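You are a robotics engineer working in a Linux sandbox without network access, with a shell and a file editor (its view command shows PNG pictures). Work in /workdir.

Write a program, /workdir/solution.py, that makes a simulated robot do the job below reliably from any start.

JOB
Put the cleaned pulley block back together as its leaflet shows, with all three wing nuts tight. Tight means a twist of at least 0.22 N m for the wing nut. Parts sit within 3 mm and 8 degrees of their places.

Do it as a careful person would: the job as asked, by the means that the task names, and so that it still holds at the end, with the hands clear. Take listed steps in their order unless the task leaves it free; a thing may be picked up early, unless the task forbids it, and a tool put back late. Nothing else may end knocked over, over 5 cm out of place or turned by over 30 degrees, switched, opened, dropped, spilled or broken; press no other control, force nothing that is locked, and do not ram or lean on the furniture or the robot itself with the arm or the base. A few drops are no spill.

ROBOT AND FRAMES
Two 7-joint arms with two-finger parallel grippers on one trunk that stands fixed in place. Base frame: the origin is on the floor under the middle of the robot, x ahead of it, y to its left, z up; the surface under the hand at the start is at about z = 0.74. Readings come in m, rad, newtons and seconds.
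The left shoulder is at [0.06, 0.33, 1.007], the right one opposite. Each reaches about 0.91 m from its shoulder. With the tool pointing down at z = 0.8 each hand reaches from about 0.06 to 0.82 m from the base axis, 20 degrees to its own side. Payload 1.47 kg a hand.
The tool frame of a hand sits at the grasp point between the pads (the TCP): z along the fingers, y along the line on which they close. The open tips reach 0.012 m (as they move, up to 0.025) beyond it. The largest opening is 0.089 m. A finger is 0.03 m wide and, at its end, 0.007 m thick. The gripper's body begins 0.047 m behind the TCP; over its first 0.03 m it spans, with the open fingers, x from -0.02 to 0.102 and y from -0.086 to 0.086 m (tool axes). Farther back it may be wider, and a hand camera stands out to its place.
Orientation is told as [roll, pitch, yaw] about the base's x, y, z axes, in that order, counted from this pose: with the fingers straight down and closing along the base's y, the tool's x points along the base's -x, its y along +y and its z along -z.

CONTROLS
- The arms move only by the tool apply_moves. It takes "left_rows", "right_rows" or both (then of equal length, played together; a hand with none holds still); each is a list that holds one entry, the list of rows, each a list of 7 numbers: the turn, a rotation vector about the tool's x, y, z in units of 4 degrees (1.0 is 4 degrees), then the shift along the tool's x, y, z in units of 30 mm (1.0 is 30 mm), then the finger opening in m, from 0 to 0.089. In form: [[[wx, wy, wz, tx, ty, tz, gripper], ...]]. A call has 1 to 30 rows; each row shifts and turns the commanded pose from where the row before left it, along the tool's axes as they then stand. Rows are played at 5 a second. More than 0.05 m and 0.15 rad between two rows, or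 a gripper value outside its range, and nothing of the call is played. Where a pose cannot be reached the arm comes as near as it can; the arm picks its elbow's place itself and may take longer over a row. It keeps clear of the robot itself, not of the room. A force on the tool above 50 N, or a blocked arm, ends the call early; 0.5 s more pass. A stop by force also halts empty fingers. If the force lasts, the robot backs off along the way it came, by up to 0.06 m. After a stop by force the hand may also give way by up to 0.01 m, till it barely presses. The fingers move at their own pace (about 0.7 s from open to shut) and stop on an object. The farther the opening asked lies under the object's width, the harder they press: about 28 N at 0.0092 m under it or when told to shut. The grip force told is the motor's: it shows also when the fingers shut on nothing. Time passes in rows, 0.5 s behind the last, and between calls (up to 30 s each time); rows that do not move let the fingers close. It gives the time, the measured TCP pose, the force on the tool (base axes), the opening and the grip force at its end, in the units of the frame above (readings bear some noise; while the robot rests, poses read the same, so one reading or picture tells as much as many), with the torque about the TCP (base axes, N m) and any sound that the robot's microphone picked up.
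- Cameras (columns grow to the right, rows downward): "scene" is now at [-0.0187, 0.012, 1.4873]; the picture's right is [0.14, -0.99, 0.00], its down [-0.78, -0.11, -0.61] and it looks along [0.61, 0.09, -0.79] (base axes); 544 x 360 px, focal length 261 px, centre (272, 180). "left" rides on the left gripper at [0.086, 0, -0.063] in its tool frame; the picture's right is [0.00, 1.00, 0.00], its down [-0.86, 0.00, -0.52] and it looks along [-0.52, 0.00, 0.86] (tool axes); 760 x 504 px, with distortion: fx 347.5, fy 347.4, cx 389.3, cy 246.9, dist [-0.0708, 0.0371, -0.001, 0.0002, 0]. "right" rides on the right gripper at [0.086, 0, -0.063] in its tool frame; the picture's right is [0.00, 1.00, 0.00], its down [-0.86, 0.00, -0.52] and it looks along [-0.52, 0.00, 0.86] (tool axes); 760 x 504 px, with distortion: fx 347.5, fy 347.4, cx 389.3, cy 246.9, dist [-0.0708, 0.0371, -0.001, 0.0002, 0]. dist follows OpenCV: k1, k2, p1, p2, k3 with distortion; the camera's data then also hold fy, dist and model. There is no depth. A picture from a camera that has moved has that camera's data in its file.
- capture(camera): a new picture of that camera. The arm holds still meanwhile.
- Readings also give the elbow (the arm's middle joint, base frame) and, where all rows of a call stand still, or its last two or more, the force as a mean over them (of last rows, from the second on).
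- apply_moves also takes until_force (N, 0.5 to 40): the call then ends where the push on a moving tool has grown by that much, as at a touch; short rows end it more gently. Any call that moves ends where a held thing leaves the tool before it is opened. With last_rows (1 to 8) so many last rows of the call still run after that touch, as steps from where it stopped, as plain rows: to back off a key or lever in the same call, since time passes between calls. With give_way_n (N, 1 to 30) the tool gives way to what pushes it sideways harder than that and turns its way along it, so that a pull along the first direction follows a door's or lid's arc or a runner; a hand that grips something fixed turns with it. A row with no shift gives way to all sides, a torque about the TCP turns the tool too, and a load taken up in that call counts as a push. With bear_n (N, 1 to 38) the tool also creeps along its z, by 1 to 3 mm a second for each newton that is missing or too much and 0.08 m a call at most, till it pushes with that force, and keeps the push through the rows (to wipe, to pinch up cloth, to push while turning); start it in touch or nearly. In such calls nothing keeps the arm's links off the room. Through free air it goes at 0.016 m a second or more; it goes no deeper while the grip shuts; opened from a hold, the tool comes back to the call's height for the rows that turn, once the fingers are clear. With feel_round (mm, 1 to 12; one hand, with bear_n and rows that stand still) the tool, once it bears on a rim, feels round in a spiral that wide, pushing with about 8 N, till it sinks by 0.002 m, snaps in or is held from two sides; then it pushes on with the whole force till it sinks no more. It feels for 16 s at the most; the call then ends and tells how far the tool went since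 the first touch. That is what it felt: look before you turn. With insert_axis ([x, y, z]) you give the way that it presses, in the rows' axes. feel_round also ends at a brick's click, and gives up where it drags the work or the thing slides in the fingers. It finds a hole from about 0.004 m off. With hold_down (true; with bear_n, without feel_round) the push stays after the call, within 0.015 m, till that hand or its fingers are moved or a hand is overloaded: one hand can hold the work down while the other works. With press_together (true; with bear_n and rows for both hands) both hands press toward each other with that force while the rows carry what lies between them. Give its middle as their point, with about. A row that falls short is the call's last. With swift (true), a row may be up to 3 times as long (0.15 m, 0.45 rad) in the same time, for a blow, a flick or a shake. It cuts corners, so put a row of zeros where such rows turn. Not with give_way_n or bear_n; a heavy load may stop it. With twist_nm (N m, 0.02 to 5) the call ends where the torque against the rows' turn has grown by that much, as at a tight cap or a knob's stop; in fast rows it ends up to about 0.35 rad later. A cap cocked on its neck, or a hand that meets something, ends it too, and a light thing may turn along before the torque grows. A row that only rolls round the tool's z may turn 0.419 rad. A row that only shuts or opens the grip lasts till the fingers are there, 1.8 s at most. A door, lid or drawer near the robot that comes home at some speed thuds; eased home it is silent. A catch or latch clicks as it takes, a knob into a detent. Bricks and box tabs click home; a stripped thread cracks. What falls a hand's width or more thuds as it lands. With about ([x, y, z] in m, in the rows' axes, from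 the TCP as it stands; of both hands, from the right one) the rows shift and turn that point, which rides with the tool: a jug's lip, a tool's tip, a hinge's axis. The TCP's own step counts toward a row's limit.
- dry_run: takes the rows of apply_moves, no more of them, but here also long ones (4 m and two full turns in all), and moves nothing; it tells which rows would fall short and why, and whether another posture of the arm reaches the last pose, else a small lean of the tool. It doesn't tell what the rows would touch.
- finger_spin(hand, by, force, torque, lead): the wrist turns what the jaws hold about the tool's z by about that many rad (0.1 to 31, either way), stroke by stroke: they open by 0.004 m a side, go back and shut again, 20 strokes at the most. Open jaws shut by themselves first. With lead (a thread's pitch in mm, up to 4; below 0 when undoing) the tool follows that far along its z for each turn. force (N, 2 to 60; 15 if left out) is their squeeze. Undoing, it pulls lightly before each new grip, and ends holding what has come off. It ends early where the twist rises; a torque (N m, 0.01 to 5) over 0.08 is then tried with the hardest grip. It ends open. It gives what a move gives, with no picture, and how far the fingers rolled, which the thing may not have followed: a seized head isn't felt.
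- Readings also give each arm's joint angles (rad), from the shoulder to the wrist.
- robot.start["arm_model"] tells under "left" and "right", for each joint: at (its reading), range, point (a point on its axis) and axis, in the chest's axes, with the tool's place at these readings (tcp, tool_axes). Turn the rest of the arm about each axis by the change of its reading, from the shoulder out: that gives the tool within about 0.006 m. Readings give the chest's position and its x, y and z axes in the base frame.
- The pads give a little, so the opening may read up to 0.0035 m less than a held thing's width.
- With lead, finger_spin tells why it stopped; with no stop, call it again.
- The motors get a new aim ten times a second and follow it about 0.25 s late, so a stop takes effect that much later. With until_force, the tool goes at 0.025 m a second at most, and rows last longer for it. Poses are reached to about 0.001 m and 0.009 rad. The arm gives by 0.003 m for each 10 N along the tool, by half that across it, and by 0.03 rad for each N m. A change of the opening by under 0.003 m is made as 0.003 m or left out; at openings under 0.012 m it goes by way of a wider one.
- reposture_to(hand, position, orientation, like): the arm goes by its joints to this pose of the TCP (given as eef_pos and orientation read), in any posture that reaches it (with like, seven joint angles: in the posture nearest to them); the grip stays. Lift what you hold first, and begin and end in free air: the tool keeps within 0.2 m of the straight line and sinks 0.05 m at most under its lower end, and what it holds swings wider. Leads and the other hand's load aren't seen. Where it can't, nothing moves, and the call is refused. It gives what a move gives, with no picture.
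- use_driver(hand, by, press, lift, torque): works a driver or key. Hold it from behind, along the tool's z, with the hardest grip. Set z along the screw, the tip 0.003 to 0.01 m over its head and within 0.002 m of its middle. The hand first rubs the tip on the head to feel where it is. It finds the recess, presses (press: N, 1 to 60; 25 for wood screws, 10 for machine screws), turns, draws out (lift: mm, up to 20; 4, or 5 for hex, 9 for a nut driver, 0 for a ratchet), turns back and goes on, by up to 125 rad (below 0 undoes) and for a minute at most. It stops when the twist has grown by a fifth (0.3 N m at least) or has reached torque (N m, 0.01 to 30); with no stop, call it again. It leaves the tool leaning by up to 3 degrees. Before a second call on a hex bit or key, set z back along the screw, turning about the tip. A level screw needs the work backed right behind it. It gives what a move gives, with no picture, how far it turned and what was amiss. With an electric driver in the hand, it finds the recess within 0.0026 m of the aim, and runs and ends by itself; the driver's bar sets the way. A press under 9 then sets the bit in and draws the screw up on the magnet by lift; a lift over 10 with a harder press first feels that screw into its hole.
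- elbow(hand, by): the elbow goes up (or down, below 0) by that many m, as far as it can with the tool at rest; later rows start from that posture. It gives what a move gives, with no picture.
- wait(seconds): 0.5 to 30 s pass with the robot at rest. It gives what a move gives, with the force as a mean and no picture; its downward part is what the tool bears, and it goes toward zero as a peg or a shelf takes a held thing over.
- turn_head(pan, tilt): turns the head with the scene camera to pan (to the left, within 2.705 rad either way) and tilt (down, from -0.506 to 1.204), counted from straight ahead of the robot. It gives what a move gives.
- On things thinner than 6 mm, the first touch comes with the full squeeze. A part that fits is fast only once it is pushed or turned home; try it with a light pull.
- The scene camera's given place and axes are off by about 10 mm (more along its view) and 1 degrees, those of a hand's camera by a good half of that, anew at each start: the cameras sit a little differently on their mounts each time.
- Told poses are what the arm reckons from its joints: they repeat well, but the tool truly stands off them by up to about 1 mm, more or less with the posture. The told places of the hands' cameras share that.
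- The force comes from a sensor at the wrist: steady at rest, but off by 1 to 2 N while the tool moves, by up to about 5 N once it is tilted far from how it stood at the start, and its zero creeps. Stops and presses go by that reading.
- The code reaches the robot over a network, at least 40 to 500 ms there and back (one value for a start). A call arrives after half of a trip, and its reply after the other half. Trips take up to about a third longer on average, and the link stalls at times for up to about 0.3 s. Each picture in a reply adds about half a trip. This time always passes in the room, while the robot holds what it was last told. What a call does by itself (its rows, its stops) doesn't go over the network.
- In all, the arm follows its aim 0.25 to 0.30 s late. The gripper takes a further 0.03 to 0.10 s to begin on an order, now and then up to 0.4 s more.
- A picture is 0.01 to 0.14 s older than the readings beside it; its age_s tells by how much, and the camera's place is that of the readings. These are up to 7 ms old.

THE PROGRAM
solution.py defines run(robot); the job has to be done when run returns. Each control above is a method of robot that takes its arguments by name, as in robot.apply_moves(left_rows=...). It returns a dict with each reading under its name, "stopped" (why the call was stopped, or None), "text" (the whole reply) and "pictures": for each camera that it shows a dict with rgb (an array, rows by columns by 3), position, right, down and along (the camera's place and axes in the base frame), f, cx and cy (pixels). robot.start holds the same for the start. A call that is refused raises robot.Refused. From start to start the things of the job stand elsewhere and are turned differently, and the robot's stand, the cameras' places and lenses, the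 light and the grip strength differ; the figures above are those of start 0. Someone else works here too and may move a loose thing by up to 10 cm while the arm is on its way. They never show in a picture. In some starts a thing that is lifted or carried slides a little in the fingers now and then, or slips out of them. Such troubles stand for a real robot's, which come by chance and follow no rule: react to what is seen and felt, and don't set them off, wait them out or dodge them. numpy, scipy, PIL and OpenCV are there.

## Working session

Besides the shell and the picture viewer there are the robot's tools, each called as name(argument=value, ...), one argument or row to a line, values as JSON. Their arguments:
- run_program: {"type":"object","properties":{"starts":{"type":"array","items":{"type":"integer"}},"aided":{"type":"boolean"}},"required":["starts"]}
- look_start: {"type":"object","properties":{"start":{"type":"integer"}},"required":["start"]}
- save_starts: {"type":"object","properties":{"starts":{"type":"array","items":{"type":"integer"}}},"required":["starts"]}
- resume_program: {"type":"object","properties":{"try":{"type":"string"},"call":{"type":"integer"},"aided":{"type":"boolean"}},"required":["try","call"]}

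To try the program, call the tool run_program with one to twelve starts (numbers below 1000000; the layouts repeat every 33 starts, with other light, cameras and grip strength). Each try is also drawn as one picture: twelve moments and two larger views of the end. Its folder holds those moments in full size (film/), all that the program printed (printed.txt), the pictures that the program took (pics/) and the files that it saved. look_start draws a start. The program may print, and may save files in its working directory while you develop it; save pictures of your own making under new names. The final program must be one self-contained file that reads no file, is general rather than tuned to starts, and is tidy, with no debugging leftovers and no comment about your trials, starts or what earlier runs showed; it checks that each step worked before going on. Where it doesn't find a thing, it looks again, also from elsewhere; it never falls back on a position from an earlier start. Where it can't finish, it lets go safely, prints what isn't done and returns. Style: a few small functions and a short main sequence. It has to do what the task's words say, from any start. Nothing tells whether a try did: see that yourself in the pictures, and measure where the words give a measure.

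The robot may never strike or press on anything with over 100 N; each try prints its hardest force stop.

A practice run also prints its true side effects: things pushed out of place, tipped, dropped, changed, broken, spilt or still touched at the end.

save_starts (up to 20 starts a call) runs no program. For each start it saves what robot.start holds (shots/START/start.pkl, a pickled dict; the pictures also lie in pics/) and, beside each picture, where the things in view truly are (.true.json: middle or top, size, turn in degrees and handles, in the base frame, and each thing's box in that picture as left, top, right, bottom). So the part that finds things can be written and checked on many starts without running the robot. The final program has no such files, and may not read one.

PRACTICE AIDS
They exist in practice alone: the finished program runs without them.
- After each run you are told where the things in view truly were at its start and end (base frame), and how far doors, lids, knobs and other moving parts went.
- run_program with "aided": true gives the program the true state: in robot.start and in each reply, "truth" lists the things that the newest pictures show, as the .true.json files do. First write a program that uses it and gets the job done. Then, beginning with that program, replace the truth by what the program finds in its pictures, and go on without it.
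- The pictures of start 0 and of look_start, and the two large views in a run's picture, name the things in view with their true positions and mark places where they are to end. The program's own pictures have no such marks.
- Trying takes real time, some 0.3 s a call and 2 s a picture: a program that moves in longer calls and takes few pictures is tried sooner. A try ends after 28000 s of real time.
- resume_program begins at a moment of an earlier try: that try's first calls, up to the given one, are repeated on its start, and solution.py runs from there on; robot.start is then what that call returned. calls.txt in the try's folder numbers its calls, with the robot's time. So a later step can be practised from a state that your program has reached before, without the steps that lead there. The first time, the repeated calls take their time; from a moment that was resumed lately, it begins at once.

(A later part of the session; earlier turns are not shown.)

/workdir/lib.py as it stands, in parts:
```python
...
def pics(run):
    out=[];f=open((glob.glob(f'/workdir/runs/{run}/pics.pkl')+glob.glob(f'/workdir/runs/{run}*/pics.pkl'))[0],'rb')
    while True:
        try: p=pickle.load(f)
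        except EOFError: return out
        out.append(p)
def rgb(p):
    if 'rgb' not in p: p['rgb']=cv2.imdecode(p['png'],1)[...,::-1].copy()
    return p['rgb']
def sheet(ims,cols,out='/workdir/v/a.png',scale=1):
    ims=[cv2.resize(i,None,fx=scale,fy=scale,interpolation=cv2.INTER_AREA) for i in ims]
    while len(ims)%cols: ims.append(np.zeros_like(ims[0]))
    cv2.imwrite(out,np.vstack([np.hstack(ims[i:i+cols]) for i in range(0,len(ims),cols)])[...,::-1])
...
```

run_program(
  starts=[1,2,10,12,16],
)

```text
start 1: the program crashed; ended at 978 s after 456 calls; force stops 0; side effects: none; picture: runs/025_start1/film.png
truly, at the start (base frame, m): red pinned cheek plate middle [0.517, -0.044, 0.77], turned 115.0 degrees; grooved sheave middle [0.557, 0.388, 0.748], turned -30.0 degrees; brass bush middle [0.545, 0.175, 0.749], turned -133.0 degrees; tall black spacer middle [0.45, 0.274, 0.749], turned 171.0 degrees; short silver collar middle [0.599, 0.293, 0.746], turned 127.0 degrees; grooved sheave middle [0.69, 0.308, 0.748], turned -69.0 degrees; brass bush middle [0.524, 0.457, 0.749], turned -123.0 degrees; tall black spacer middle [0.686, 0.462, 0.749], turned -120.0 degrees; short silver collar middle [0.529, -0.18, 0.746], turned -155.0 degrees; yellow hook middle [0.461, 0.47, 0.748], turned 86.0 degrees; grey middle plate middle [0.648, -0.106, 0.756], turned -112.0 degrees; red cover plate middle [0.737, -0.127, 0.756], turned -112.0 degrees; wide washer middle [0.698, 0.227, 0.756], turned -95.0 degrees; wide washer middle [0.693, 0.172, 0.756], turned -95.0 degrees; wide washer middle [0.688, 0.117, 0.756], turned -95.0 degrees; wing nut middle [0.372, -0.093, 0.749], turned 41.0 degrees
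truly, at the end (base frame, m): red pinned cheek plate middle [0.44, 0.0, 0.77], turned 0.0 degrees; grooved sheave middle [0.559, 0.387, 0.748], turned -30.0 degrees; brass bush middle [0.371, 0.27, 0.749], turned -147.0 degrees; tall black spacer middle [0.45, 0.244, 0.749], turned 180.0 degrees; short silver collar middle [0.53, 0.291, 0.746], turned -97.0 degrees; grooved sheave middle [0.69, 0.308, 0.748], turned -69.0 degrees; brass bush middle [0.524, 0.457, 0.749], turned -123.0 degrees; yellow hook middle [0.461, 0.47, 0.748], turned 86.0 degrees; red cover plate middle [0.737, -0.127, 0.756], turned -112.0 degrees; wide washer middle [0.698, 0.227, 0.756], turned -95.0 degrees; wide washer middle [0.52, 0.207, 0.741], turned -85.0 degrees; wing nut middle [0.543, 0.109, 0.749], turned 167.0 degrees; wing nut middle [0.455, 0.331, 0.747], turned 102.0 degrees; washer rest middle [0.693, 0.172, 0.747], turned -95.0 degrees; red banana plug middle [0.352, 0.758, 0.747], turned 176.0 degrees; red banana plug middle [0.385, 0.766, 0.747], turned 176.0 degrees
Traceback (most recent call last):
  File "solution.py", line 20, in run
    arm=job.persist(job.take,kind);LOG('RECOVERED',kind.name,spy.last['time_s']-t);res.append(round(spy.last['time_s']-t))
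  File "/workdir/src/e_job.py", line 508, in persist
    return step(*details)
  File "/workdir/src/e_job.py", line 335, in take
    self.pick(arm, thing, hold)
    ~~~~~~~~~^^^^^^^^^^^^^^^^^^
  File "/workdir/src/e_job.py", line 258, in pick
    self.travel(arm, raised(hand, 0.045 if kind is CHEEK else 0.03))
    ~~~~~~~~~~~^^^^^^^^^^^^^^^^^^^^^^^^^^^^^^^^^^^^^^^^^^^^^^^^^^^^^
  File "/workdir/src/e_job.py", line 106, in travel
    arm.move(*route, goal)
    ~~~~~~~~^^^^^^^^^^^^^^
  File "/workdir/src/c_arm.py", line 132, in move
    self.follow(np.vstack([eased(a, b) for a, b in zip((self.pose, *goals), goals)
    ~~~~~~~~~~~^^^^^^^^^^^^^^^^^^^^^^^^^^^^^^^^^^^^^^^^^^^^^^^^^^^^^^^^^^^^^^^^^^^
  File "/workdir/src/c_arm.py", line 125, in follow
    self.play(poses)
    ~~~~~~~~~^^^^^^^
  File "/workdir/src/c_arm.py", line 106, in play
    self.read(self.robot.apply_moves(**{f"{self.side}_rows": [self.rows(part)]}, **options))
              ~~~~~~~~~~~~~~~~~~~~~~^^^^^^^^^^^^^^^^^^^^^^^^^^^^^^^^^^^^^^^^^^^^^^^^^^^^^^^
  File "/workdir/lib.py", line 27, in call
    s.n+=1;r=fn(**kw)
             ~~^^^^^^
Refused: row 1 steps farther than a row can; nothing moved

start 2: the program ran to its end; ended at 1172 s after 514 calls; force stops 0; side effects: none; picture: runs/025_start2/film.png
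truly, at the start (base frame, m): red pinned cheek plate middle [0.488, 0.161, 0.77], turned -120.0 degrees; grooved sheave middle [0.486, 0.343, 0.748], turned -115.0 degrees; brass bush middle [0.604, 0.143, 0.749], turned -7.0 degrees; tall black spacer middle [0.589, 0.031, 0.749], turned 167.0 degrees; short silver collar middle [0.441, -0.127, 0.746], turned 70.0 degrees; grooved sheave middle [0.576, 0.487, 0.748], turned 54.0 degrees; brass bush middle [0.652, 0.263, 0.749], turned 133.0 degrees; tall black spacer middle [0.694, 0.268, 0.749], turned 84.0 degrees; short silver collar middle [0.741, 0.269, 0.746], turned -2.0 degrees; yellow hook middle [0.682, 0.438, 0.748], turned 102.0 degrees; grey middle plate middle [0.68, -0.182, 0.756], turned -85.0 degrees; red cover plate middle [0.769, -0.161, 0.756], turned -85.0 degrees; wide washer middle [0.734, 0.163, 0.756], turned -116.0 degrees; wide washer middle [0.71, 0.114, 0.756], turned -116.0 degrees; wide washer middle [0.685, 0.065, 0.756], turned -116.0 degrees; wing nut middle [0.645, -0.055, 0.749], turned 156.0 degrees
truly, at the end (base frame, m): red pinned cheek plate middle [0.48, 0.033, 0.77], turned 91.0 degrees; grooved sheave middle [0.459, 0.35, 0.748], turned -127.0 degrees; brass bush middle [0.42, 0.26, 0.749], turned -12.0 degrees; tall black spacer middle [0.45, 0.17, 0.749], turned 18.0 degrees; grooved sheave middle [0.576, 0.487, 0.748], turned 54.0 degrees; yellow hook middle [0.682, 0.438, 0.748], turned 102.0 degrees; grey middle plate middle [0.365, -0.272, 0.742], turned -150.0 degrees; red cover plate middle [0.542, -0.241, 0.742], turned -155.0 degrees; wide washer middle [0.511, 0.247, 0.741], turned -119.0 degrees; rusty size fourteen socket middle [0.565, -0.45, 0.753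], turned -90.0 degrees; rusty size twenty-four socket middle [0.565, -0.385, 0.758], turned -90.0 degrees; rusty size seventeen socket middle [0.565, -0.32, 0.754], turned -90.0 degrees; rusty size twenty-two socket middle [0.63, -0.45, 0.756], turned -90.0 degrees; rusty size twelve socket middle [0.63, -0.385, 0.752], turned -90.0 degrees; rusty size nineteen socket middle [0.63, -0.32, 0.755], turned -90.0 degrees; white rack base middle [0.62, -0.6, 0.792], turned -90.0 degrees
[23, 22, 61, 24, 27, 'washer', 21, 28, 28, 23, 23, 28, 28]

start 10: the program crashed; ended at 251 s after 104 calls; force stops 0; side effects: none; picture: runs/025_start10/film.png
truly, at the start (base frame, m): red pinned cheek plate middle [0.533, -0.142, 0.77], turned -106.0 degrees; grooved sheave middle [0.399, 0.139, 0.748], turned 170.0 degrees; brass bush middle [0.555, -0.017, 0.749], turned 27.0 degrees; tall black spacer middle [0.526, 0.151, 0.749], turned 14.0 degrees; short silver collar middle [0.634, -0.116, 0.746], turned -165.0 degrees; grooved sheave middle [0.533, 0.287, 0.748], turned -177.0 degrees; brass bush middle [0.738, 0.138, 0.749], turned 71.0 degrees; tall black spacer middle [0.59, 0.136, 0.749], turned -10.0 degrees; short silver collar middle [0.423, -0.242, 0.746], turned -90.0 degrees; yellow hook middle [0.681, 0.192, 0.748], turned 98.0 degrees; grey middle plate middle [0.669, -0.283, 0.756], turned -116.0 degrees; red cover plate middle [0.755, -0.311, 0.756], turned -116.0 degrees; wide washer middle [0.674, 0.075, 0.756], turned -96.0 degrees; wide washer middle [0.669, 0.02, 0.756], turned -96.0 degrees; wide washer middle [0.664, -0.034, 0.756], turned -96.0 degrees; wing nut middle [0.436, -0.064, 0.749], turned -68.0 degrees
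truly, at the end (base frame, m): red pinned cheek plate middle [0.367, 0.01, 0.77], turned -177.0 degrees; grooved sheave middle [0.399, 0.139, 0.748], turned 170.0 degrees; brass bush middle [0.555, -0.017, 0.749], turned 27.0 degrees; tall black spacer middle [0.526, 0.151, 0.749], turned 14.0 degrees; short silver collar middle [0.634, -0.116, 0.746], turned -165.0 degrees; grooved sheave middle [0.533, 0.287, 0.748], turned -177.0 degrees; brass bush middle [0.738, 0.138, 0.749], turned 71.0 degrees; tall black spacer middle [0.59, 0.136, 0.749], turned -10.0 degrees; short silver collar middle [0.423, -0.242, 0.746], turned -90.0 degrees; yellow hook middle [0.681, 0.192, 0.748], turned 98.0 degrees; grey middle plate middle [0.669, -0.283, 0.756], turned -116.0 degrees; red cover plate middle [0.755, -0.311, 0.756], turned -116.0 degrees; wide washer middle [0.664, -0.034, 0.756], turned -96.0 degrees; wing nut middle [0.436, -0.064, 0.749], turned -68.0 degrees; wing nut middle [0.531, -0.105, 0.749], turned 98.0 degrees; wing nut middle [0.373, -0.103, 0.749], turned 80.0 degrees
Traceback (most recent call last):
  File "solution.py", line 20, in run
    arm=job.persist(job.take,kind);LOG('RECOVERED',kind.name,spy.last['time_s']-t);res.append(round(spy.last['time_s']-t))
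  File "/workdir/src/e_job.py", line 508, in persist
    return step(*details)
  File "/workdir/src/e_job.py", line 335, in take
    self.pick(arm, thing, hold)
    ~~~~~~~~~^^^^^^^^^^^^^^^^^^
  File "/workdir/src/e_job.py", line 258, in pick
    self.travel(arm, raised(hand, 0.045 if kind is CHEEK else 0.03))
    ~~~~~~~~~~~^^^^^^^^^^^^^^^^^^^^^^^^^^^^^^^^^^^^^^^^^^^^^^^^^^^^^
  File "/workdir/src/e_job.py", line 106, in travel
    arm.move(*route, goal)
    ~~~~~~~~^^^^^^^^^^^^^^
  File "/workdir/src/c_arm.py", line 132, in move
    self.follow(np.vstack([eased(a, b) for a, b in zip((self.pose, *goals), goals)
    ~~~~~~~~~~~^^^^^^^^^^^^^^^^^^^^^^^^^^^^^^^^^^^^^^^^^^^^^^^^^^^^^^^^^^^^^^^^^^^
  File "/workdir/src/c_arm.py", line 125, in follow
    self.play(poses)
    ~~~~~~~~~^^^^^^^
  File "/workdir/src/c_arm.py", line 106, in play
    self.read(self.robot.apply_moves(**{f"{self.side}_rows": [self.rows(part)]}, **options))
              ~~~~~~~~~~~~~~~~~~~~~~^^^^^^^^^^^^^^^^^^^^^^^^^^^^^^^^^^^^^^^^^^^^^^^^^^^^^^^
  File "/workdir/lib.py", line 27, in call
    s.n+=1;r=fn(**kw)
             ~~^^^^^^
Refused: row 1 steps farther than a row can; nothing moved

start 12: the program ran to its end; ended at 1180 s after 556 calls; force stops 1, the hardest at 50 N; side effects: none; picture: runs/025_start12/film.png
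truly, at the start (base frame, m): red pinned cheek plate middle [0.567, 0.182, 0.77], turned -2.0 degrees; grooved sheave middle [0.386, 0.287, 0.748], turned 124.0 degrees; brass bush middle [0.561, 0.437, 0.749], turned 161.0 degrees; tall black spacer middle [0.601, 0.32, 0.749], turned -5.0 degrees; short silver collar middle [0.662, -0.211, 0.746], turned -21.0 degrees; grooved sheave middle [0.545, 0.05, 0.748], turned -171.0 degrees; brass bush middle [0.558, 0.267, 0.749], turned -41.0 degrees; tall black spacer middle [0.607, 0.27, 0.749], turned -175.0 degrees; short silver collar middle [0.594, -0.041, 0.746], turned -171.0 degrees; yellow hook middle [0.437, 0.406, 0.748], turned 125.0 degrees; grey middle plate middle [0.655, -0.079, 0.756], turned -90.0 degrees; red cover plate middle [0.745, -0.067, 0.756], turned -90.0 degrees; wide washer middle [0.704, 0.25, 0.756], turned -95.0 degrees; wide washer middle [0.699, 0.195, 0.756], turned -95.0 degrees; wide washer middle [0.694, 0.14, 0.756], turned -95.0 degrees; wing nut middle [0.627, 0.03, 0.749], turned -4.0 degrees
truly, at the end (base frame, m): 
[126, 55, 53, 60, 35, 42, 'washer', 19, 'collar', 'middle plate', 19, 21, 36, 25, 'cover plate']

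start 16: the program ran to its end; ended at 1134 s after 541 calls; force stops 1, the hardest at 75 N; side effects: none; picture: runs/025_start16/film.png
truly, at the start (base frame, m): red pinned cheek plate middle [0.534, 0.011, 0.77], turned -95.0 degrees; grooved sheave middle [0.378, 0.255, 0.748], turned -157.0 degrees; brass bush middle [0.7, 0.403, 0.749], turned -38.0 degrees; tall black spacer middle [0.59, 0.268, 0.749], turned -166.0 degrees; short silver collar middle [0.461, -0.011, 0.746], turned 44.0 degrees; grooved sheave middle [0.366, 0.069, 0.748], turned 32.0 degrees; brass bush middle [0.683, 0.31, 0.749], turned 97.0 degrees; tall black spacer middle [0.632, 0.105, 0.749], turned 125.0 degrees; short silver collar middle [0.521, -0.134, 0.746], turned 75.0 degrees; yellow hook middle [0.506, 0.453, 0.748], turned 5.0 degrees; grey middle plate middle [0.609, -0.189, 0.756], turned -65.0 degrees; red cover plate middle [0.685, -0.139, 0.756], turned -65.0 degrees; wide washer middle [0.727, 0.173, 0.756], turned -94.0 degrees; wide washer middle [0.723, 0.118, 0.756], turned -94.0 degrees; wide washer middle [0.72, 0.063, 0.756], turned -94.0 degrees; wing nut middle [0.484, -0.143, 0.749], turned -87.0 degrees
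truly, at the end (base frame, m): red pinned cheek plate middle [0.54, 0.018, 0.77], turned -89.0 degrees; grooved sheave middle [0.378, 0.255, 0.748], turned -157.0 degrees; tall black spacer middle [0.469, 0.295, 0.749], turned -166.0 degrees; short silver collar middle [0.421, -0.183, 0.746], turned 31.0 degrees; grooved sheave middle [0.549, 0.349, 0.748], turned 25.0 degrees; brass bush middle [0.41, 0.35, 0.749], turned -175.0 degrees; yellow hook middle [0.506, 0.453, 0.748], turned 5.0 degrees; grey middle plate middle [0.478, -0.267, 0.742], turned 25.0 degrees; red cover plate middle [0.329, 0.014, 0.742], turned 33.0 degrees; wide washer middle [0.475, 0.228, 0.741], turned -86.0 degrees; wing nut middle [0.39, 0.006, 0.747], turned 93.0 degrees; wing nut middle [0.386, -0.094, 0.749], turned 47.0 degrees; rusty size twenty-four socket middle [0.515, -0.435, 0.758], turned -90.0 degrees; rusty size fourteen socket middle [0.515, -0.5, 0.753], turned -90.0 degrees; rusty size seventeen socket middle [0.515, -0.37, 0.754], turned -90.0 degrees; rusty size twelve socket middle [0.58, -0.435, 0.752], turned -90.0 degrees
[22, 'collar', 21, 53, 22, 62, 19, 'collar', 27, 47, 20, 21, 24]
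```

```bash
cd /workdir && for s in 10 1; do tail -7 runs/025_start$s/log.txt | cut -c1-250; echo; done; for s in 1 2 12 16; do echo == $s; ./lg 025_start$s | grep -e TROUBLE -e FAILED -e RECOV -e INJ | cut -c1-90 | uniq -f1 -c | tr '\n' ';' | sed 's/  */ /g' | cut -c1-3000; echo; done
```

```text
[99]     apply r 2  [0.5237, -0.1076, 0.7647] [0.3, 62.0, -154.1] F [-0.8, 2.3, -3.6] M [0.08, -0.5, -0.31] w 0.0416 0.1 q [-0.24, 1.05, 0.7, 2.5, 0.06, -1.3, -0.66] t 235.1 
[100]     apply r 6  [0.5229, -0.1092, 0.8595] [0.3, 62.0, -154.1] F [-0.8, 2.2, -3.9] M [0.1, -0.53, -0.31] w 0.0416 0.1 q [-0.38, 0.68, 0.92, 2.66, 0.24, -1.11, -0.59] t 237.1 
[101]     apply r 29  [0.5135, -0.0479, 0.8613] [-0.3, 20.0, 115.6] F [0.1, 0.3, -0.1] M [-0.05, 0.02, -0.02] w 0.0876 0.2 q [0.37, 1.13, 0.91, 0.99, 2.04, -1.56, -0.87] t 244.2 
[102]    pic 35
[102] locate wing nut True 0.74 0.37 0.21 [ 538.    -98.93  740.   -142.41] True
[102] locate wing nut False 0.74 0.95 0.86 [ 530.25 -105.15  740.    -81.97] True
[103]     apply r 30  [0.5264, -0.0938, 0.8601] [0.2, 4.4, -114.8] F [0.0, 0.4, -0.4] M [-0.05, 0.0, -0.01] w 0.0265 0.2 q [-0.17, 1.44, 1.7, 1.37, 1.66, -1.65, -3.06] t 250.2 

[452]    pic 115
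[452] block right [ 0.08  0.35  0.   -0.17] 0.97 1.0 0.99
[453]     apply r 20  [0.4644, 0.2721, 0.8615] [-0.3, 20.0, -79.4] F [-0.5, 0.1, -0.1] M [0.0, -0.07, -0.02] w 0.0885 0.1 q [0.4, 1.05, 0.9, 1.17, -0.59, 0.97, -0.59] t 974.4 
[454]    pic 116
[454] locate wing nut False 0.74 0.27 0.19 [449.18 325.91 740.    32.32] True
[454] locate wing nut True 0.74 0.83 0.67 [450.85 329.86 740.    13.46] True
[455]     apply r 30  [0.4471, 0.2992, 0.8611] [0.0, 11.3, -58.9] F [0.0, 0.3, 0.1] M [-0.04, 0.02, 0.0] w 0.0456 0.1 q [0.84, 1.32, 0.78, 0.36, -0.58, 1.46, -1.04] t 977.9 

== 1
 1 /workdir/runs/025_start1/log.txt:[78] INJECTED wing nut [570.79 309.98 838.59 177.1 -0.1; 1 /workdir/runs/025_start1/log.txt:[90] RECOVERED wing nut 22.100000000000023; 1 /workdir/runs/025_start1/log.txt:[103] INJECTED collar [562.64 257.7 838.75 180.02 0.11; 1 /workdir/runs/025_start1/log.txt:[115] RECOVERED collar 19.30000000000001; 1 /workdir/runs/025_start1/log.txt:[128] INJECTED spacer [402.13 262.17 838.51 165.3 0.17; 1 /workdir/runs/025_start1/log.txt:[151] RECOVERED spacer 54.0; 1 /workdir/runs/025_start1/log.txt:[164] INJECTED bush [567.65 256.25 838.46 165.01 0. ]; 1 /workdir/runs/025_start1/log.txt:[186] RECOVERED bush 45.30000000000001; 1 /workdir/runs/025_start1/log.txt:[199] INJECTED wing nut [438.99 380.14 838.89 175.1 0.; 1 /workdir/runs/025_start1/log.txt:[228] RECOVERED wing nut 70.59999999999997; 1 /workdir/runs/025_start1/log.txt:[243] INJECTED washer [471.68 182.9 832.98 163.58 0. ; 1 /workdir/runs/025_start1/log.txt:[256] TROUBLE the jaws have not closed on the washer; 1 /workdir/runs/025_start1/log.txt:[264] RECOVERED washer 42.200000000000045; 1 /workdir/runs/025_start1/log.txt:[277] INJECTED wing nut [431.7 376.52 838.41 167.48 0.; 2 /workdir/runs/025_start1/log.txt:[293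] TROUBLE the fingers have met something over the win; 1 /workdir/runs/025_start1/log.txt:[306] RECOVERED wing nut 58.299999999999955; 1 /workdir/runs/025_start1/log.txt:[319] INJECTED collar [478.35 333.1 838.64 180.32 -0.11; 1 /workdir/runs/025_start1/log.txt:[331] RECOVERED collar 21.600000000000023; 1 /workdir/runs/025_start1/log.txt:[350] INJECTED middle plate [ 550.2 -126.31 830.5 -111; 1 /workdir/runs/025_start1/log.txt:[362] RECOVERED middle plate 23.399999999999977; 1 /workdir/runs/025_start1/log.txt:[378] INJECTED bush [578.94 243.15 838.43 150. -0.11]; 1 /workdir/runs/025_start1/log.txt:[390] RECOVERED bush 19.899999999999977; 1 /workdir/runs/025_start1/log.txt:[403] INJECTED wing nut [474.89 389.75 839.38 175.27 0.; 3 /workdir/runs/025_start1/log.txt:[418] TROUBLE the jaws have not closed on the wing nut; 1 /workdir/runs/025_start10/log.txt:[84] INJECTED wing nut [ 549.19 -84.26 837.93 -142.38 ; 1 /workdir/runs/025_start12/log.txt:[86] INJECTED wing nut [459.28 256.94 839.31 176.3 0.; 2 /workdir/runs/025_start12/log.txt:[100] TROUBLE the jaws have not closed on the wing nut; 1 /workdir/runs/025_start12/log.txt:[142] RECOVERED wing nut 125.5; 1 /workdir/runs/025_start12/log.txt:[160] INJECTED collar [ 548.56 -166.1 839.99 -165.01 ; 1 /workdir/runs/025_start12/log.txt:[185] RECOVERED collar 54.599999999999966; 1 /workdir/runs/025_start12/log.txt:[192] TROUBLE the left arm has not got where it was sent; 1 /workdir/runs/025_start12/log.txt:[208] INJECTED spacer [458.66 351.39 838.76 179.91 0.1; 1 /workdir/runs/025_start12/log.txt:[233] RECOVERED spacer 52.80000000000001; 1 /workdir/runs/025_start12/log.txt:[246] INJECTED bush [580.35 327.81 838.84 180.09 0.11]; 1 /workdir/runs/025_start12/log.txt:[272] RECOVERED bush 59.700000000000045; 1 /workd

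== 2
 1 [81] INJECTED wing nut [ 569.74 -110.79 837.65 -114.99 -0.29]; 1 [93] RECOVERED wing nut 22.80000000000001; 1 [106] INJECTED collar [ 532.82 -71.23 837.81 -150. -0.29]; 1 [118] RECOVERED collar 22.100000000000023; 1 [134] INJECTED spacer [526.95 196.6 838.19 149.83 -0.17]; 1 [161] RECOVERED spacer 61.200000000000045; 1 [174] INJECTED bush [440.55 254.71 838.13 164.9 0.23]; 1 [186] RECOVERED bush 23.599999999999966; 1 [202] INJECTED wing nut [ 473.49 -178.86 838.49 -151.78 0.11]; 1 [216] RECOVERED wing nut 27.30000000000001; 1 [234] INJECTED washer [590.34 262.85 833.51 153.61 0. ]; 8 [247] TROUBLE the jaws have not closed on the washer; 1 [309] FAILED the jaws have not closed on the washer; 1 [323] INJECTED wing nut [ 490.5 -87.26 837.68 -151.49 -0.23]; 1 [335] RECOVERED wing nut 21.399999999999977; 1 [348] INJECTED collar [ 478.11 -51.31 838.76 -150. 0. ]; 1 [362] RECOVERED collar 28.399999999999977; 1 [375] INJECTED middle plate [454.77 -70.52 831.69 -84.97 -0.11]; 1 [387] RECOVERED middle plate 27.699999999999932; 1 [403] INJECTED bush [597.35 353.72 837.95 164.9 0. ]; 1 [415] RECOVERED bush 23.40000000000009; 1 [431] INJECTED wing nut [ 545.95 -159.17 838.68 -155.1 -0.17]; 1 [443] RECOVERED wing nut 22.90000000000009; 1 [459] INJECTED sheave [544.2 293.88 835.12 179.79 0. ]; 1 [473] RECOVERED sheave 28.5; 1 [496] INJECTED cover plate [ 631.6 -189.14 830.23 -84.68 -0.23]; 1 [508] RECOVERED cover plate 28.299999999999955;

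== 12
 1 [86] INJECTED wing nut [459.28 256.94 839.31 176.3 0.11]; 2 [100] TROUBLE the jaws have not closed on the wing nut; 1 [142] RECOVERED wing nut 125.5; 1 [160] INJECTED collar [ 548.56 -166.1 839.99 -165.01 -0.11]; 1 [185] RECOVERED collar 54.599999999999966; 1 [192] TROUBLE the left arm has not got where it was sent; 1 [208] INJECTED spacer [458.66 351.39 838.76 179.91 0.17]; 1 [233] RECOVERED spacer 52.80000000000001; 1 [246] INJECTED bush [580.35 327.81 838.84 180.09 0.11]; 1 [272] RECOVERED bush 59.700000000000045; 1 [285] INJECTED wing nut [519.1 178.63 838.89 159.68 -0.06]; 1 [295] TROUBLE the wing nut has been moved; 1 [306] RECOVERED wing nut 35.30000000000007; 1 [319] INJECTED washer [561.37 289.05 834.04 6.53 0.23]; 1 [332] TROUBLE the jaws have not closed on the washer; 1 [341] RECOVERED washer 42.200000000000045; 1 [342] FAILED the left arm has not got where it was sent; 1 [353] INJECTED wing nut [653.69 366.76 838.26 162.89 -0.11]; 1 [365] RECOVERED wing nut 19.100000000000023; 1 [379] FAILED the right arm has not got where it was sent; 1 [390] INJECTED middle plate [ 577.78 -102.77 831.7 -90.41 -0.29]; 8 [401] TROUBLE the fingers have met something over the middle plate; 1 [443] FAILED the fingers have met something over the middle plate; 1 [456] INJECTED bush [568.24 356.15 838.87 179.91 0. ]; 1 [468] RECOVERED bush 19.299999999999955; 1 [481] INJECTED wing nut [548.45 371.49 838.17 176.18 0.11]; 1 [493] RECOVERED wing nut 20.700000000000045; 1 [506] INJECTED sheave [363.64 321.09 835.11 180.09 -0.11]; 1 [522] RECOVERED sheave 36.200000000000045; 1 [540] INJECTED cover plate [ 631.92 -129.04 832.93 -89.95 14.84]; 1 [552] RECOVERED cover plate 25.09999999999991; 1 [553] FAILED the right arm has not got where it was sent;

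== 16
 1 [81] INJECTED wing nut [500.33 -76.36 838.3 -74.89 0. ]; 1 [93] RECOVERED wing nut 21.600000000000023; 1 [106] INJECTED collar [ 422.71 -100.24 838.33 -135.1 -0.23]; 8 [113] TROUBLE the fingers have met something over the collar; 1 [166] FAILED the fingers have met something over the collar; 1 [177] INJECTED spacer [559.62 310.05 838.53 180.02 -0.11]; 1 [189] RECOVERED spacer 20.799999999999955; 1 [202] INJECTED bush [479.82 293.79 838.01 179.97 0.29]; 1 [227] RECOVERED bush 52.89999999999998; 1 [245] INJECTED wing nut [540.26 -78.62 841.47 -86.29 -0.29]; 1 [257] RECOVERED wing nut 21.700000000000045; 1 [273] INJECTED washer [545.58 359.38 834.51 7.91 -0.11]; 2 [287] TROUBLE the jaws have not closed on the washer; 1 [304] RECOVERED washer 61.59999999999991; 1 [320] INJECTED wing nut [ 453.25 -26.32 839.02 -147.08 0. ]; 1 [332] RECOVERED wing nut 18.700000000000045; 8 [344] TROUBLE the fingers have met something over the collar; 1 [386] FAILED the fingers have met something over the collar; 1 [401] INJECTED middle plate [ 542.47 -170.38 830.59 -244.89 -0.17]; 1 [413] RECOVERED middle plate 26.699999999999932; 1 [429] INJECTED bush [504.07 251.93 838.51 180.09 0.11]; 1 [452] RECOVERED bush 47.40000000000009; 1 [468] INJECTED wing nut [ 461.26 -137.04 837.82 -150. 0.29]; 1 [480] RECOVERED wing nut 19.800000000000068; 1 [496] INJECTED sheave [546.77 240.48 835.81 135.1 -0.11]; 1 [508] RECOVERED sheave 21.09999999999991; 1 [526] INJECTED cover plate [ 420.53 -72.22 830.27 -245.01 0. ]; 1 [536] RECOVERED cover plate 24.299999999999955;
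```

```bash
cd /workdir && cat > rng <<'EOF'
#!/bin/bash
awk -F'[][]' -v a=$2 -v b=$3 '$2>=a && $2<=b' /workdir/runs/$1/log.txt | grep -v -e '   pic' -e "${4:-locate}" | sed -e 's/ M \[[^]]*\]//' -e 's/    apply//' -e 's/stopped in row \([0-9]*\) ([a-z ]*): /STOP\1 /' -e 's/the force on the tool//' | cut -c1-215; echo
EOF
chmod +x rng; grep -h "passed its limit" runs/025*/log.txt | cut -c1-100; ./rng 025_start2 243 248; ./rng 025_start2 251 255; ./rng 025_start12 97 101; ./rng 025_start1 289 294; ./rng 025_start1 414 419;  ./rng 025_start16 108 114
```

```text
[119]     apply l 2  [0.4795, 0.2248, 0.7712] [-0.3, -19.8, 83.9] F [-0.3, -1.4, 5.1] M [0.0, -0.02,
[306]     apply l 9 {'until_force': 4} [0.4702, 0.2136, 0.767] [-0.2, 0.2, 173.2] F [-0.1, -0.2, 3.5
[243]  l 10  [0.5108, 0.2618, 0.7962] [-0.1, 0.0, 165.0] F [-0.1, -0.2, 0.2] w 0.0336 0.1 q [0.03, 0.24, 0.12, 2.29, -0.05, 0.61, -0.07] t 556.8 
[244] hover washer False left 0.0 195.0 0.99 [-0.6  0.   0.   0. ]
[245]  l 14 {'until_force': 6} [0.5104, 0.2616, 0.7651] [-0.1, 0.0, 165.0] F [-0.2, 0.1, 0.9] w 0.0336 0.0 q [0.04, 0.32, 0.11, 2.3, -0.07, 0.53, -0.06] t 561.1 STOP14  changed by as much as 
[245] touch [-0.01  0.76 -0.74  0.01  0.  ]
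[246]  l 5  [0.5109, 0.2617, 0.7662] [-0.1, 0.0, 165.0] F [-0.1, 0.0, 0.4] w 0.0336 0.0 q [0.04, 0.31, 0.11, 2.3, -0.07, 0.53, -0.06] t 563.0 
[247]  l 2  [0.511, 0.2614, 0.7676] [-0.1, 0.1, 165.0] F [-0.4, -0.2, 3.0] w 0.0 21.7 q [0.04, 0.31, 0.11, 2.3, -0.07, 0.53, -0.06] t 564.6 
[247] gripped 0.0 [0.59 0.56 1.76 0.01 0.11]
[247] TROUBLE the jaws have not closed on the washer
[248]  l 2  [0.5108, 0.2621, 0.768] [-0.2, 0.2, 165.1] F [0.3, 1.0, 3.8] w 0.0076 0.1 q [0.04, 0.31, 0.11, 2.3, -0.07, 0.53, -0.06] t 565.9 

[252]  l 10  [0.5098, 0.2596, 0.7951] [-0.1, 0.1, 165.0] F [0.1, 0.1, 0.5] w 0.034 0.0 q [0.02, 0.24, 0.14, 2.3, -0.06, 0.61, -0.06] t 575.5 
[253] hover washer False left 0.0 195.0 0.99 [-0.6  0.   0.   0. ]
[254]  l 14 {'until_force': 6} [0.5102, 0.2593, 0.7655] [-0.1, 0.1, 165.0] F [0.2, 0.3, 0.6] w 0.034 0.1 q [0.02, 0.32, 0.13, 2.3, -0.08, 0.52, -0.04] t 579.9 STOP14  changed by as much as 
[254] touch [ 0.19 -0.31 -0.19  0.01  0.11]
[255]  l 5  [0.5105, 0.2593, 0.7662] [-0.1, 0.1, 165.0] F [-0.3, 0.0, 0.1] w 0.034 0.0 q [0.02, 0.31, 0.13, 2.3, -0.08, 0.53, -0.04] t 581.7 

[97]  l 13  [0.5163, 0.2875, 0.7973] [0.0, -20.2, 127.8] F [0.1, 0.4, -0.6] w 0.0448 0.1 q [0.26, 0.4, -0.07, 2.01, -0.24, 1.01, -0.56] t 216.7 
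[98] hover wing nut True left -20.0 0.0 0.39 [-2.4   3.6   0.    3.11]
[99]  l 14 {'until_force': 6} [0.5167, 0.2875, 0.7664] [0.0, -20.2, 127.2] F [-1.7, 0.4, 4.2] w 0.0448 0.5 q [0.25, 0.47, -0.07, 2.02, -0.25, 0.93, -0.55] t 220.3 
[100]  l 2  [0.5181, 0.2832, 0.7707] [0.2, -19.6, 127.2] F [-2.2, -4.5, 11.9] w 0.0163 27.7 q [0.25, 0.46, -0.06, 2.02, -0.24, 0.94, -0.56] t 221.9 
[100] gripped 0.0163 [ 1.01 -3.77  3.37 -0.36  0.4 ]
[100] TROUBLE the jaws have not closed on the wing nut
[101]  l 2  [0.519, 0.2871, 0.7679] [-0.4, -19.9, 127.8] F [1.4, 0.0, 6.7] w 0.025 0.5 q [0.25, 0.47, -0.07, 2.02, -0.25, 0.93, -0.55] t 223.9 

[289]  l 18  [0.4543, 0.3866, 0.8618] [-0.2, 19.7, 169.2] F [-0.2, 0.0, 0.5] w 0.0879 0.0 q [0.34, -0.26, -0.55, 2.74, -0.02, 0.3, -0.38] t 624.7 
[291]  l 10  [0.513, 0.3758, 0.7962] [0.1, 0.0, 170.0] F [-0.1, -0.3, 0.4] w 0.0269 0.1 q [0.36, 0.26, -0.46, 2.29, 0.2, 0.62, -0.42] t 628.2 
[292] hover wing nut False left 0.0 180.0 0.9 [0.6 0.  0.  0. ]
[293]  l 7 {'until_force': 6} [0.5135, 0.3768, 0.7816] [0.0, 0.0, 170.0] F [-0.5, -0.6, 1.0] w 0.0269 0.1 q [0.34, 0.3, -0.44, 2.29, 0.23, 0.58, -0.44] t 630.3 STOP6  changed by as much as w
[293] touch [ 0.32  1.26 14.84  0.07  0.  ]
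[293] TROUBLE the fingers have met something over the wing nut
[294]  l 5  [0.5129, 0.3759, 0.8596] [0.1, 0.0, 170.0] F [-0.1, -0.1, 0.1] w 0.0269 0.0 q [0.38, 0.11, -0.49, 2.25, 0.08, 0.79, -0.33] t 632.0 

[414]  l 13  [0.4832, 0.3504, 0.797] [-0.1, -19.9, -116.5] F [-0.4, -0.3, 0.7] w 0.0451 0.0 q [-0.17, 0.27, -0.0, 2.22, 0.36, 0.9, 0.68] t 881.5 
[415] hover wing nut True left -20.0 0.0 0.32 [-1.2  -3.6   0.   -3.11]
[416]  l 14 {'until_force': 6} [0.4833, 0.3507, 0.7669] [-0.1, -19.8, -116.5] F [-0.4, -0.2, 1.1] w 0.0451 0.0 q [-0.17, 0.34, 0.0, 2.22, 0.38, 0.82, 0.65] t 885.4 STOP14  changed by as much as 
[416] touch [-0.25 -0.35 -0.31  0.2   0.18]
[417]  l 5  [0.4831, 0.3509, 0.7681] [-0.1, -19.9, -116.5] F [-0.2, -0.4, 0.5] w 0.0451 0.0 q [-0.17, 0.34, 0.0, 2.22, 0.38, 0.82, 0.65] t 887.1 
[418]  l 2  [0.4851, 0.3521, 0.7732] [0.0, -19.7, -116.5] F [-0.7, 0.7, 9.3] w 0.0171 27.3 q [-0.17, 0.34, 0.0, 2.22, 0.38, 0.84, 0.65] t 888.2 
[418] gripped 0.0171 [1.55 1.05 5.99 0.2  0.29]
[418] TROUBLE the jaws have not closed on the wing nut
[419]  l 2  [0.4849, 0.352, 0.7732] [0.0, -19.7, -116.5] F [-0.6, -0.4, 0.5] w 0.0255 0.1 q [-0.17, 0.33, 0.0, 2.22, 0.38, 0.84, 0.65] t 889.9 

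[108]  r 5  [0.4213, -0.1004, 0.8602] [0.1, -0.1, -135.0] F [0.5, -0.2, -0.1] w 0.008 0.0 q [0.73, 0.02, -0.16, 2.35, 0.0, 0.77, -0.22] t 224.2 
[109]  r 14  [0.4069, -0.1576, 0.8613] [0.2, 20.1, -104.8] F [0.0, 0.1, -0.7] w 0.0876 0.1 q [0.85, -0.24, -0.49, 2.68, 0.36, 0.49, -1.26] t 227.9 
[111]  r 21  [0.4103, -0.0802, 0.7982] [0.0, -19.8, -41.8] F [-0.5, -0.6, -0.2] w 0.0325 0.1 q [0.97, 0.18, -0.24, 2.4, -0.56, 0.6, -1.21] t 233.2 
[112] hover collar True right -20.0 0.0 0.39 [-1.8  -1.2   0.   -4.57]
[113]  r 7 {'until_force': 6} [0.412, -0.0784, 0.7771] [0.6, -19.9, -41.9] F [-0.5, -0.8, 0.0] w 0.0325 0.0 q [0.96, 0.24, -0.24, 2.4, -0.59, 0.53, -1.17] t 235.5 STOP7  changed by as much as 
[113] touch [1.19 1.66 8.97 0.13 0.12]
[113] TROUBLE the fingers have met something over the collar
[114]  r 5  [0.412, -0.0781, 0.8604] [0.7, -19.9, -41.9] F [-0.2, -1.0, 0.1] w 0.0325 0.0 q [0.96, 0.02, -0.2, 2.38, -0.5, 0.76, -1.29] t 237.1 
```

```bash
cd /workdir && ./rng 025_start16 116 121; ./rng 025_start12 303 307 ; cat > shw.py <<'EOF'
from lib import *
ims=[]
for a in sys.argv[1:]:
    run,ns=a.split(':');P={p['n']:p for p in pics(run)}
    for n in ns.split(','):
        im=rgb(P[int(n)]).copy();cv2.putText(im,f'{run} {n}',(4,20),0,0.7,(255,0,0),2);ims.append(im)
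sheet(ims,min(3,len(ims)) if len(ims)!=4 else 2,scale=0.62 if len(ims)>4 else 0.85)
EOF
python shw.py 025_start1:290,292,413,415 025_start16:110,112 025_start12:96,98,398
```

```text
[116]  r 13  [0.4619, -0.124, 0.8616] [0.0, 20.0, -41.9] F [0.5, 0.5, 0.1] w 0.0881 0.1 q [0.64, 0.21, -0.32, 2.1, 0.43, 1.06, -2.34] t 241.8 
[118]  r 30  [0.4246, -0.1002, 0.8599] [0.2, -11.4, 130.2] F [0.2, 0.0, -0.1] w 0.032 0.2 q [0.75, 0.06, -0.27, 2.3, 0.28, 0.85, 1.15] t 249.1 
[119]  r 14  [0.4142, -0.0929, 0.798] [0.0, -20.2, 78.6] F [0.5, -0.4, -1.0] w 0.032 0.1 q [0.92, 0.1, -0.35, 2.54, 0.87, 0.38, 1.55] t 252.5 
[120] hover collar True right -20.0 0.0 0.24 [0.   1.8  0.   4.57]
[121]  r 7 {'until_force': 6} [0.4137, -0.0933, 0.7828] [0.0, -20.2, 78.6] F [0.2, -0.2, -0.4] w 0.032 0.0 q [0.9, 0.16, -0.32, 2.53, 0.97, 0.36, 1.46] t 254.3 STOP5  changed by as much as 
[121] touch [ 0.22 -0.1  14.69  0.03 -0.17]
[121] TROUBLE the fingers have met something over the collar

[303]  l 10  [0.4894, 0.215, 0.7962] [-0.1, 0.0, 151.6] F [1.1, -0.3, -0.9] w 0.0272 0.0 q [0.46, 0.21, -0.2, 2.34, 0.07, 0.6, -0.28] t 662.8 
[304] hover wing nut False left 0.0 180.0 0.9 [ 0.6 -0.6  0.   0. ]
[305]  l 7 {'until_force': 6} [0.4892, 0.2149, 0.7667] [-0.1, 0.0, 151.6] F [1.3, -0.2, -1.0] w 0.0272 0.0 q [0.45, 0.29, -0.18, 2.34, 0.1, 0.52, -0.3] t 665.1 
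[306]  l 2  [0.4891, 0.2149, 0.7665] [-0.1, 0.0, 151.6] F [1.0, -0.2, -1.0] w 0.0154 28.2 q [0.45, 0.29, -0.18, 2.34, 0.1, 0.52, -0.3] t 666.1 
[306] gripped 0.0154 [-0.2  -0.22 -0.29  0.17 -0.  ]
[306] RECOVERED wing nut 35.30000000000007
[307]  l 12  [0.4391, 0.1957, 0.7859] [0.0, -0.1, 163.2] F [1.0, -0.2, -1.4] w 0.0154 28.1 q [0.52, 0.13, -0.18, 2.49, 0.04, 0.52, 0.01] t 669.3 
Traceback (most recent call last):
  File "/workdir/shw.py", line 6, in <module>
    im=rgb(P[int(n)]).copy();cv2.putText(im,f'{run} {n}',(4,20),0,0.7,(255,0,0),2);ims.append(im)
           ~^^^^^^^^
KeyError: 413
```

View /workdir/v/a.png

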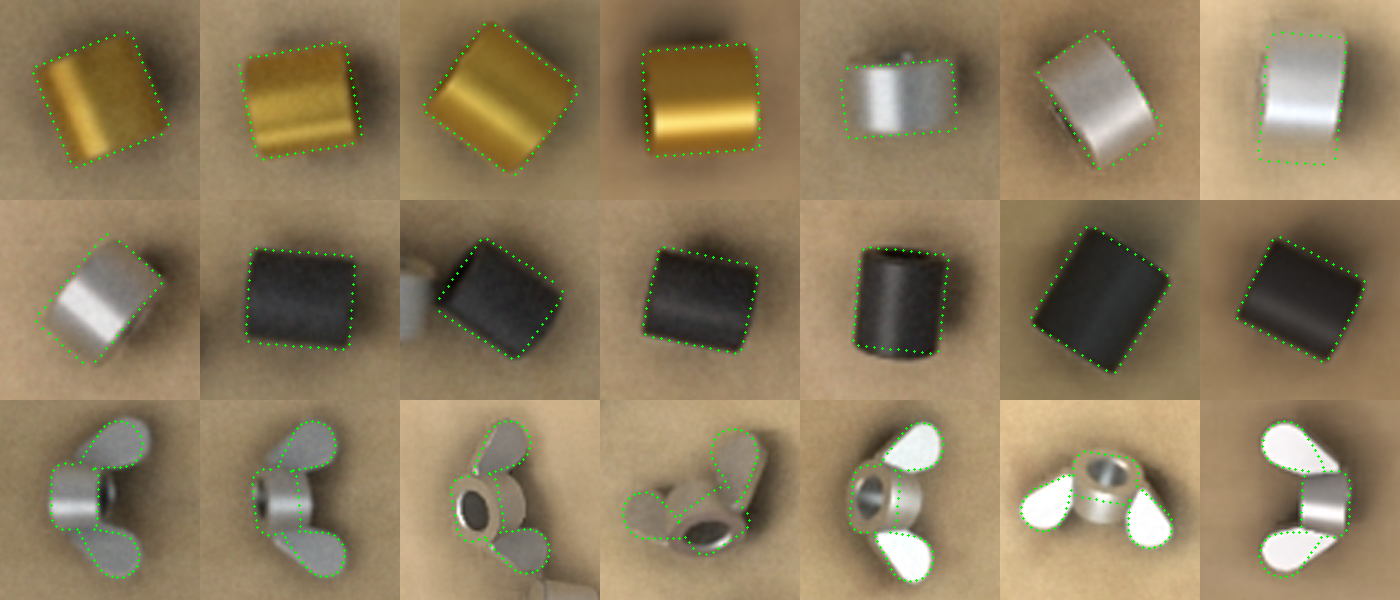

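```bash
cd /workdir && sed -i 's/im=rgb(P\[int(n)\])/n=max(k for k in P if k<=int(n));im=rgb(P[n])/' shw.py && python shw.py 025_start1:290,292,413,415 025_start16:110,112 025_start12:96,98,398; grep "passed its limit" runs/025*/log.txt | cut -c1-40; ./rng 025_start12 388 402 NONE
```

```text
runs/025_start12/log.txt:[119]     apply
runs/025_start16/log.txt:[306]     apply
[388]  r 17  [0.4041, -0.1547, 0.8315] [0.0, -0.2, -89.9] F [-0.3, -0.3, -1.1] w 0.0595 27.5 q [0.5, -0.04, -0.03, 2.52, -0.01, 0.66, -1.09] t 831.0 
[389]  r 6  [0.577, -0.1032, 0.8316] [-0.3, -0.3, -90.4] F [-0.1, -0.1, 0.1] w 0.0723 0.0 q [0.49, 0.48, -0.08, 1.81, 0.05, 0.87, -1.18] t 832.9 
[390]  r 2  [0.5767, -0.1032, 0.8318] [0.5, -0.1, -90.4] F [-0.2, -0.3, 0.0] w 0.0 23.2 q [0.49, 0.46, -0.08, 1.83, 0.04, 0.84, -1.18] t 833.9 
[390] INJECTED middle plate [ 577.78 -102.77  831.7   -90.41   -0.29]
[390] STATE dropped t 833.9
[391]  r 2  [0.5766, -0.1033, 0.8316] [0.5, -0.1, -90.4] F [-0.1, -0.4, 0.1] w 0.008 0.0 q [0.49, 0.46, -0.08, 1.83, 0.04, 0.84, -1.18] t 835.0 
[392]  r 5  [0.5764, -0.1036, 0.8601] [0.0, -0.2, -90.4] F [-0.2, -0.2, 0.0] w 0.008 0.0 q [0.48, 0.43, -0.08, 1.79, 0.04, 0.92, -1.18] t 836.7 
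[393]  r 10  [0.5769, -0.1885, 0.861] [0.2, 19.9, -89.7] F [-0.5, -0.3, 0.1] w 0.0877 0.1 q [0.15, 0.32, 0.0, 1.99, 0.47, 0.83, -1.74] t 839.4 
[394] locate middle plate False 0.754 0.17 0.0 [569.8 -96.3 754.   -3.7] True
[394] locate middle plate False 0.74 0.16 0.0 [571.45 -96.8  740.    -1.81] True
[395]  r 16  [0.5236, -0.1186, 0.862] [-0.3, 20.0, -155.3] F [-0.2, -0.2, 0.2] w 0.0877 0.1 q [0.56, 0.11, -0.13, 2.38, 0.06, 0.3, -0.05] t 843.6 
[396] locate middle plate False 0.754 0.8 0.27 [ 501.33 -110.58  754.    -90.96] True
[396] locate middle plate False 0.74 0.99 1.0 [ 497.08 -117.35  740.    -92.22] True
[396] search middle plate [577.84 -93.52 740.  ] [ 497.08 -117.35  740.    -92.22] 1
[397]  r 16  [0.4926, -0.2123, 0.8611] [0.2, 20.2, -92.2] F [-0.2, -0.1, 0.1] w 0.0877 0.2 q [0.25, 0.06, -0.11, 2.34, 0.53, 0.75, -1.78] t 850.1 
[398] locate middle plate False 0.754 0.76 0.26 [ 496.1  -115.46  754.    -91.97] True
[398] locate middle plate False 0.74 0.99 0.98 [ 497.17 -117.25  740.    -92.2 ] True
[399]  r 10  [0.4953, -0.1265, 0.7911] [-0.1, 0.1, -92.2] F [-0.2, -0.5, 0.2] w 0.0717 0.0 q [0.51, 0.32, -0.07, 2.2, 0.04, 0.63, -1.13] t 853.4 
[400] hover middle plate False right 0.0 0.0 0.99 [0. 0. 0. 0.]
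[401]  r 14 {'until_force': 6} [0.4962, -0.1264, 0.77] [-0.2, 0.1, -92.2] F [-0.2, 0.2, 1.2] w 0.0717 0.4 q [0.5, 0.37, -0.06, 2.2, 0.05, 0.58, -1.13] t 856.6 STOP12  changed by as much as
[401] touch [0.24 0.32 8.49 0.02 0.11]
[401] TROUBLE the fingers have met something over the middle plate
[402]  r 6  [0.4958, -0.1271, 0.8602] [-0.1, 0.1, -92.2] F [-0.1, -0.2, -0.2] w 0.0717 0.0 q [0.5, 0.18, -0.06, 2.15, 0.02, 0.81, -1.11] t 858.4 
```

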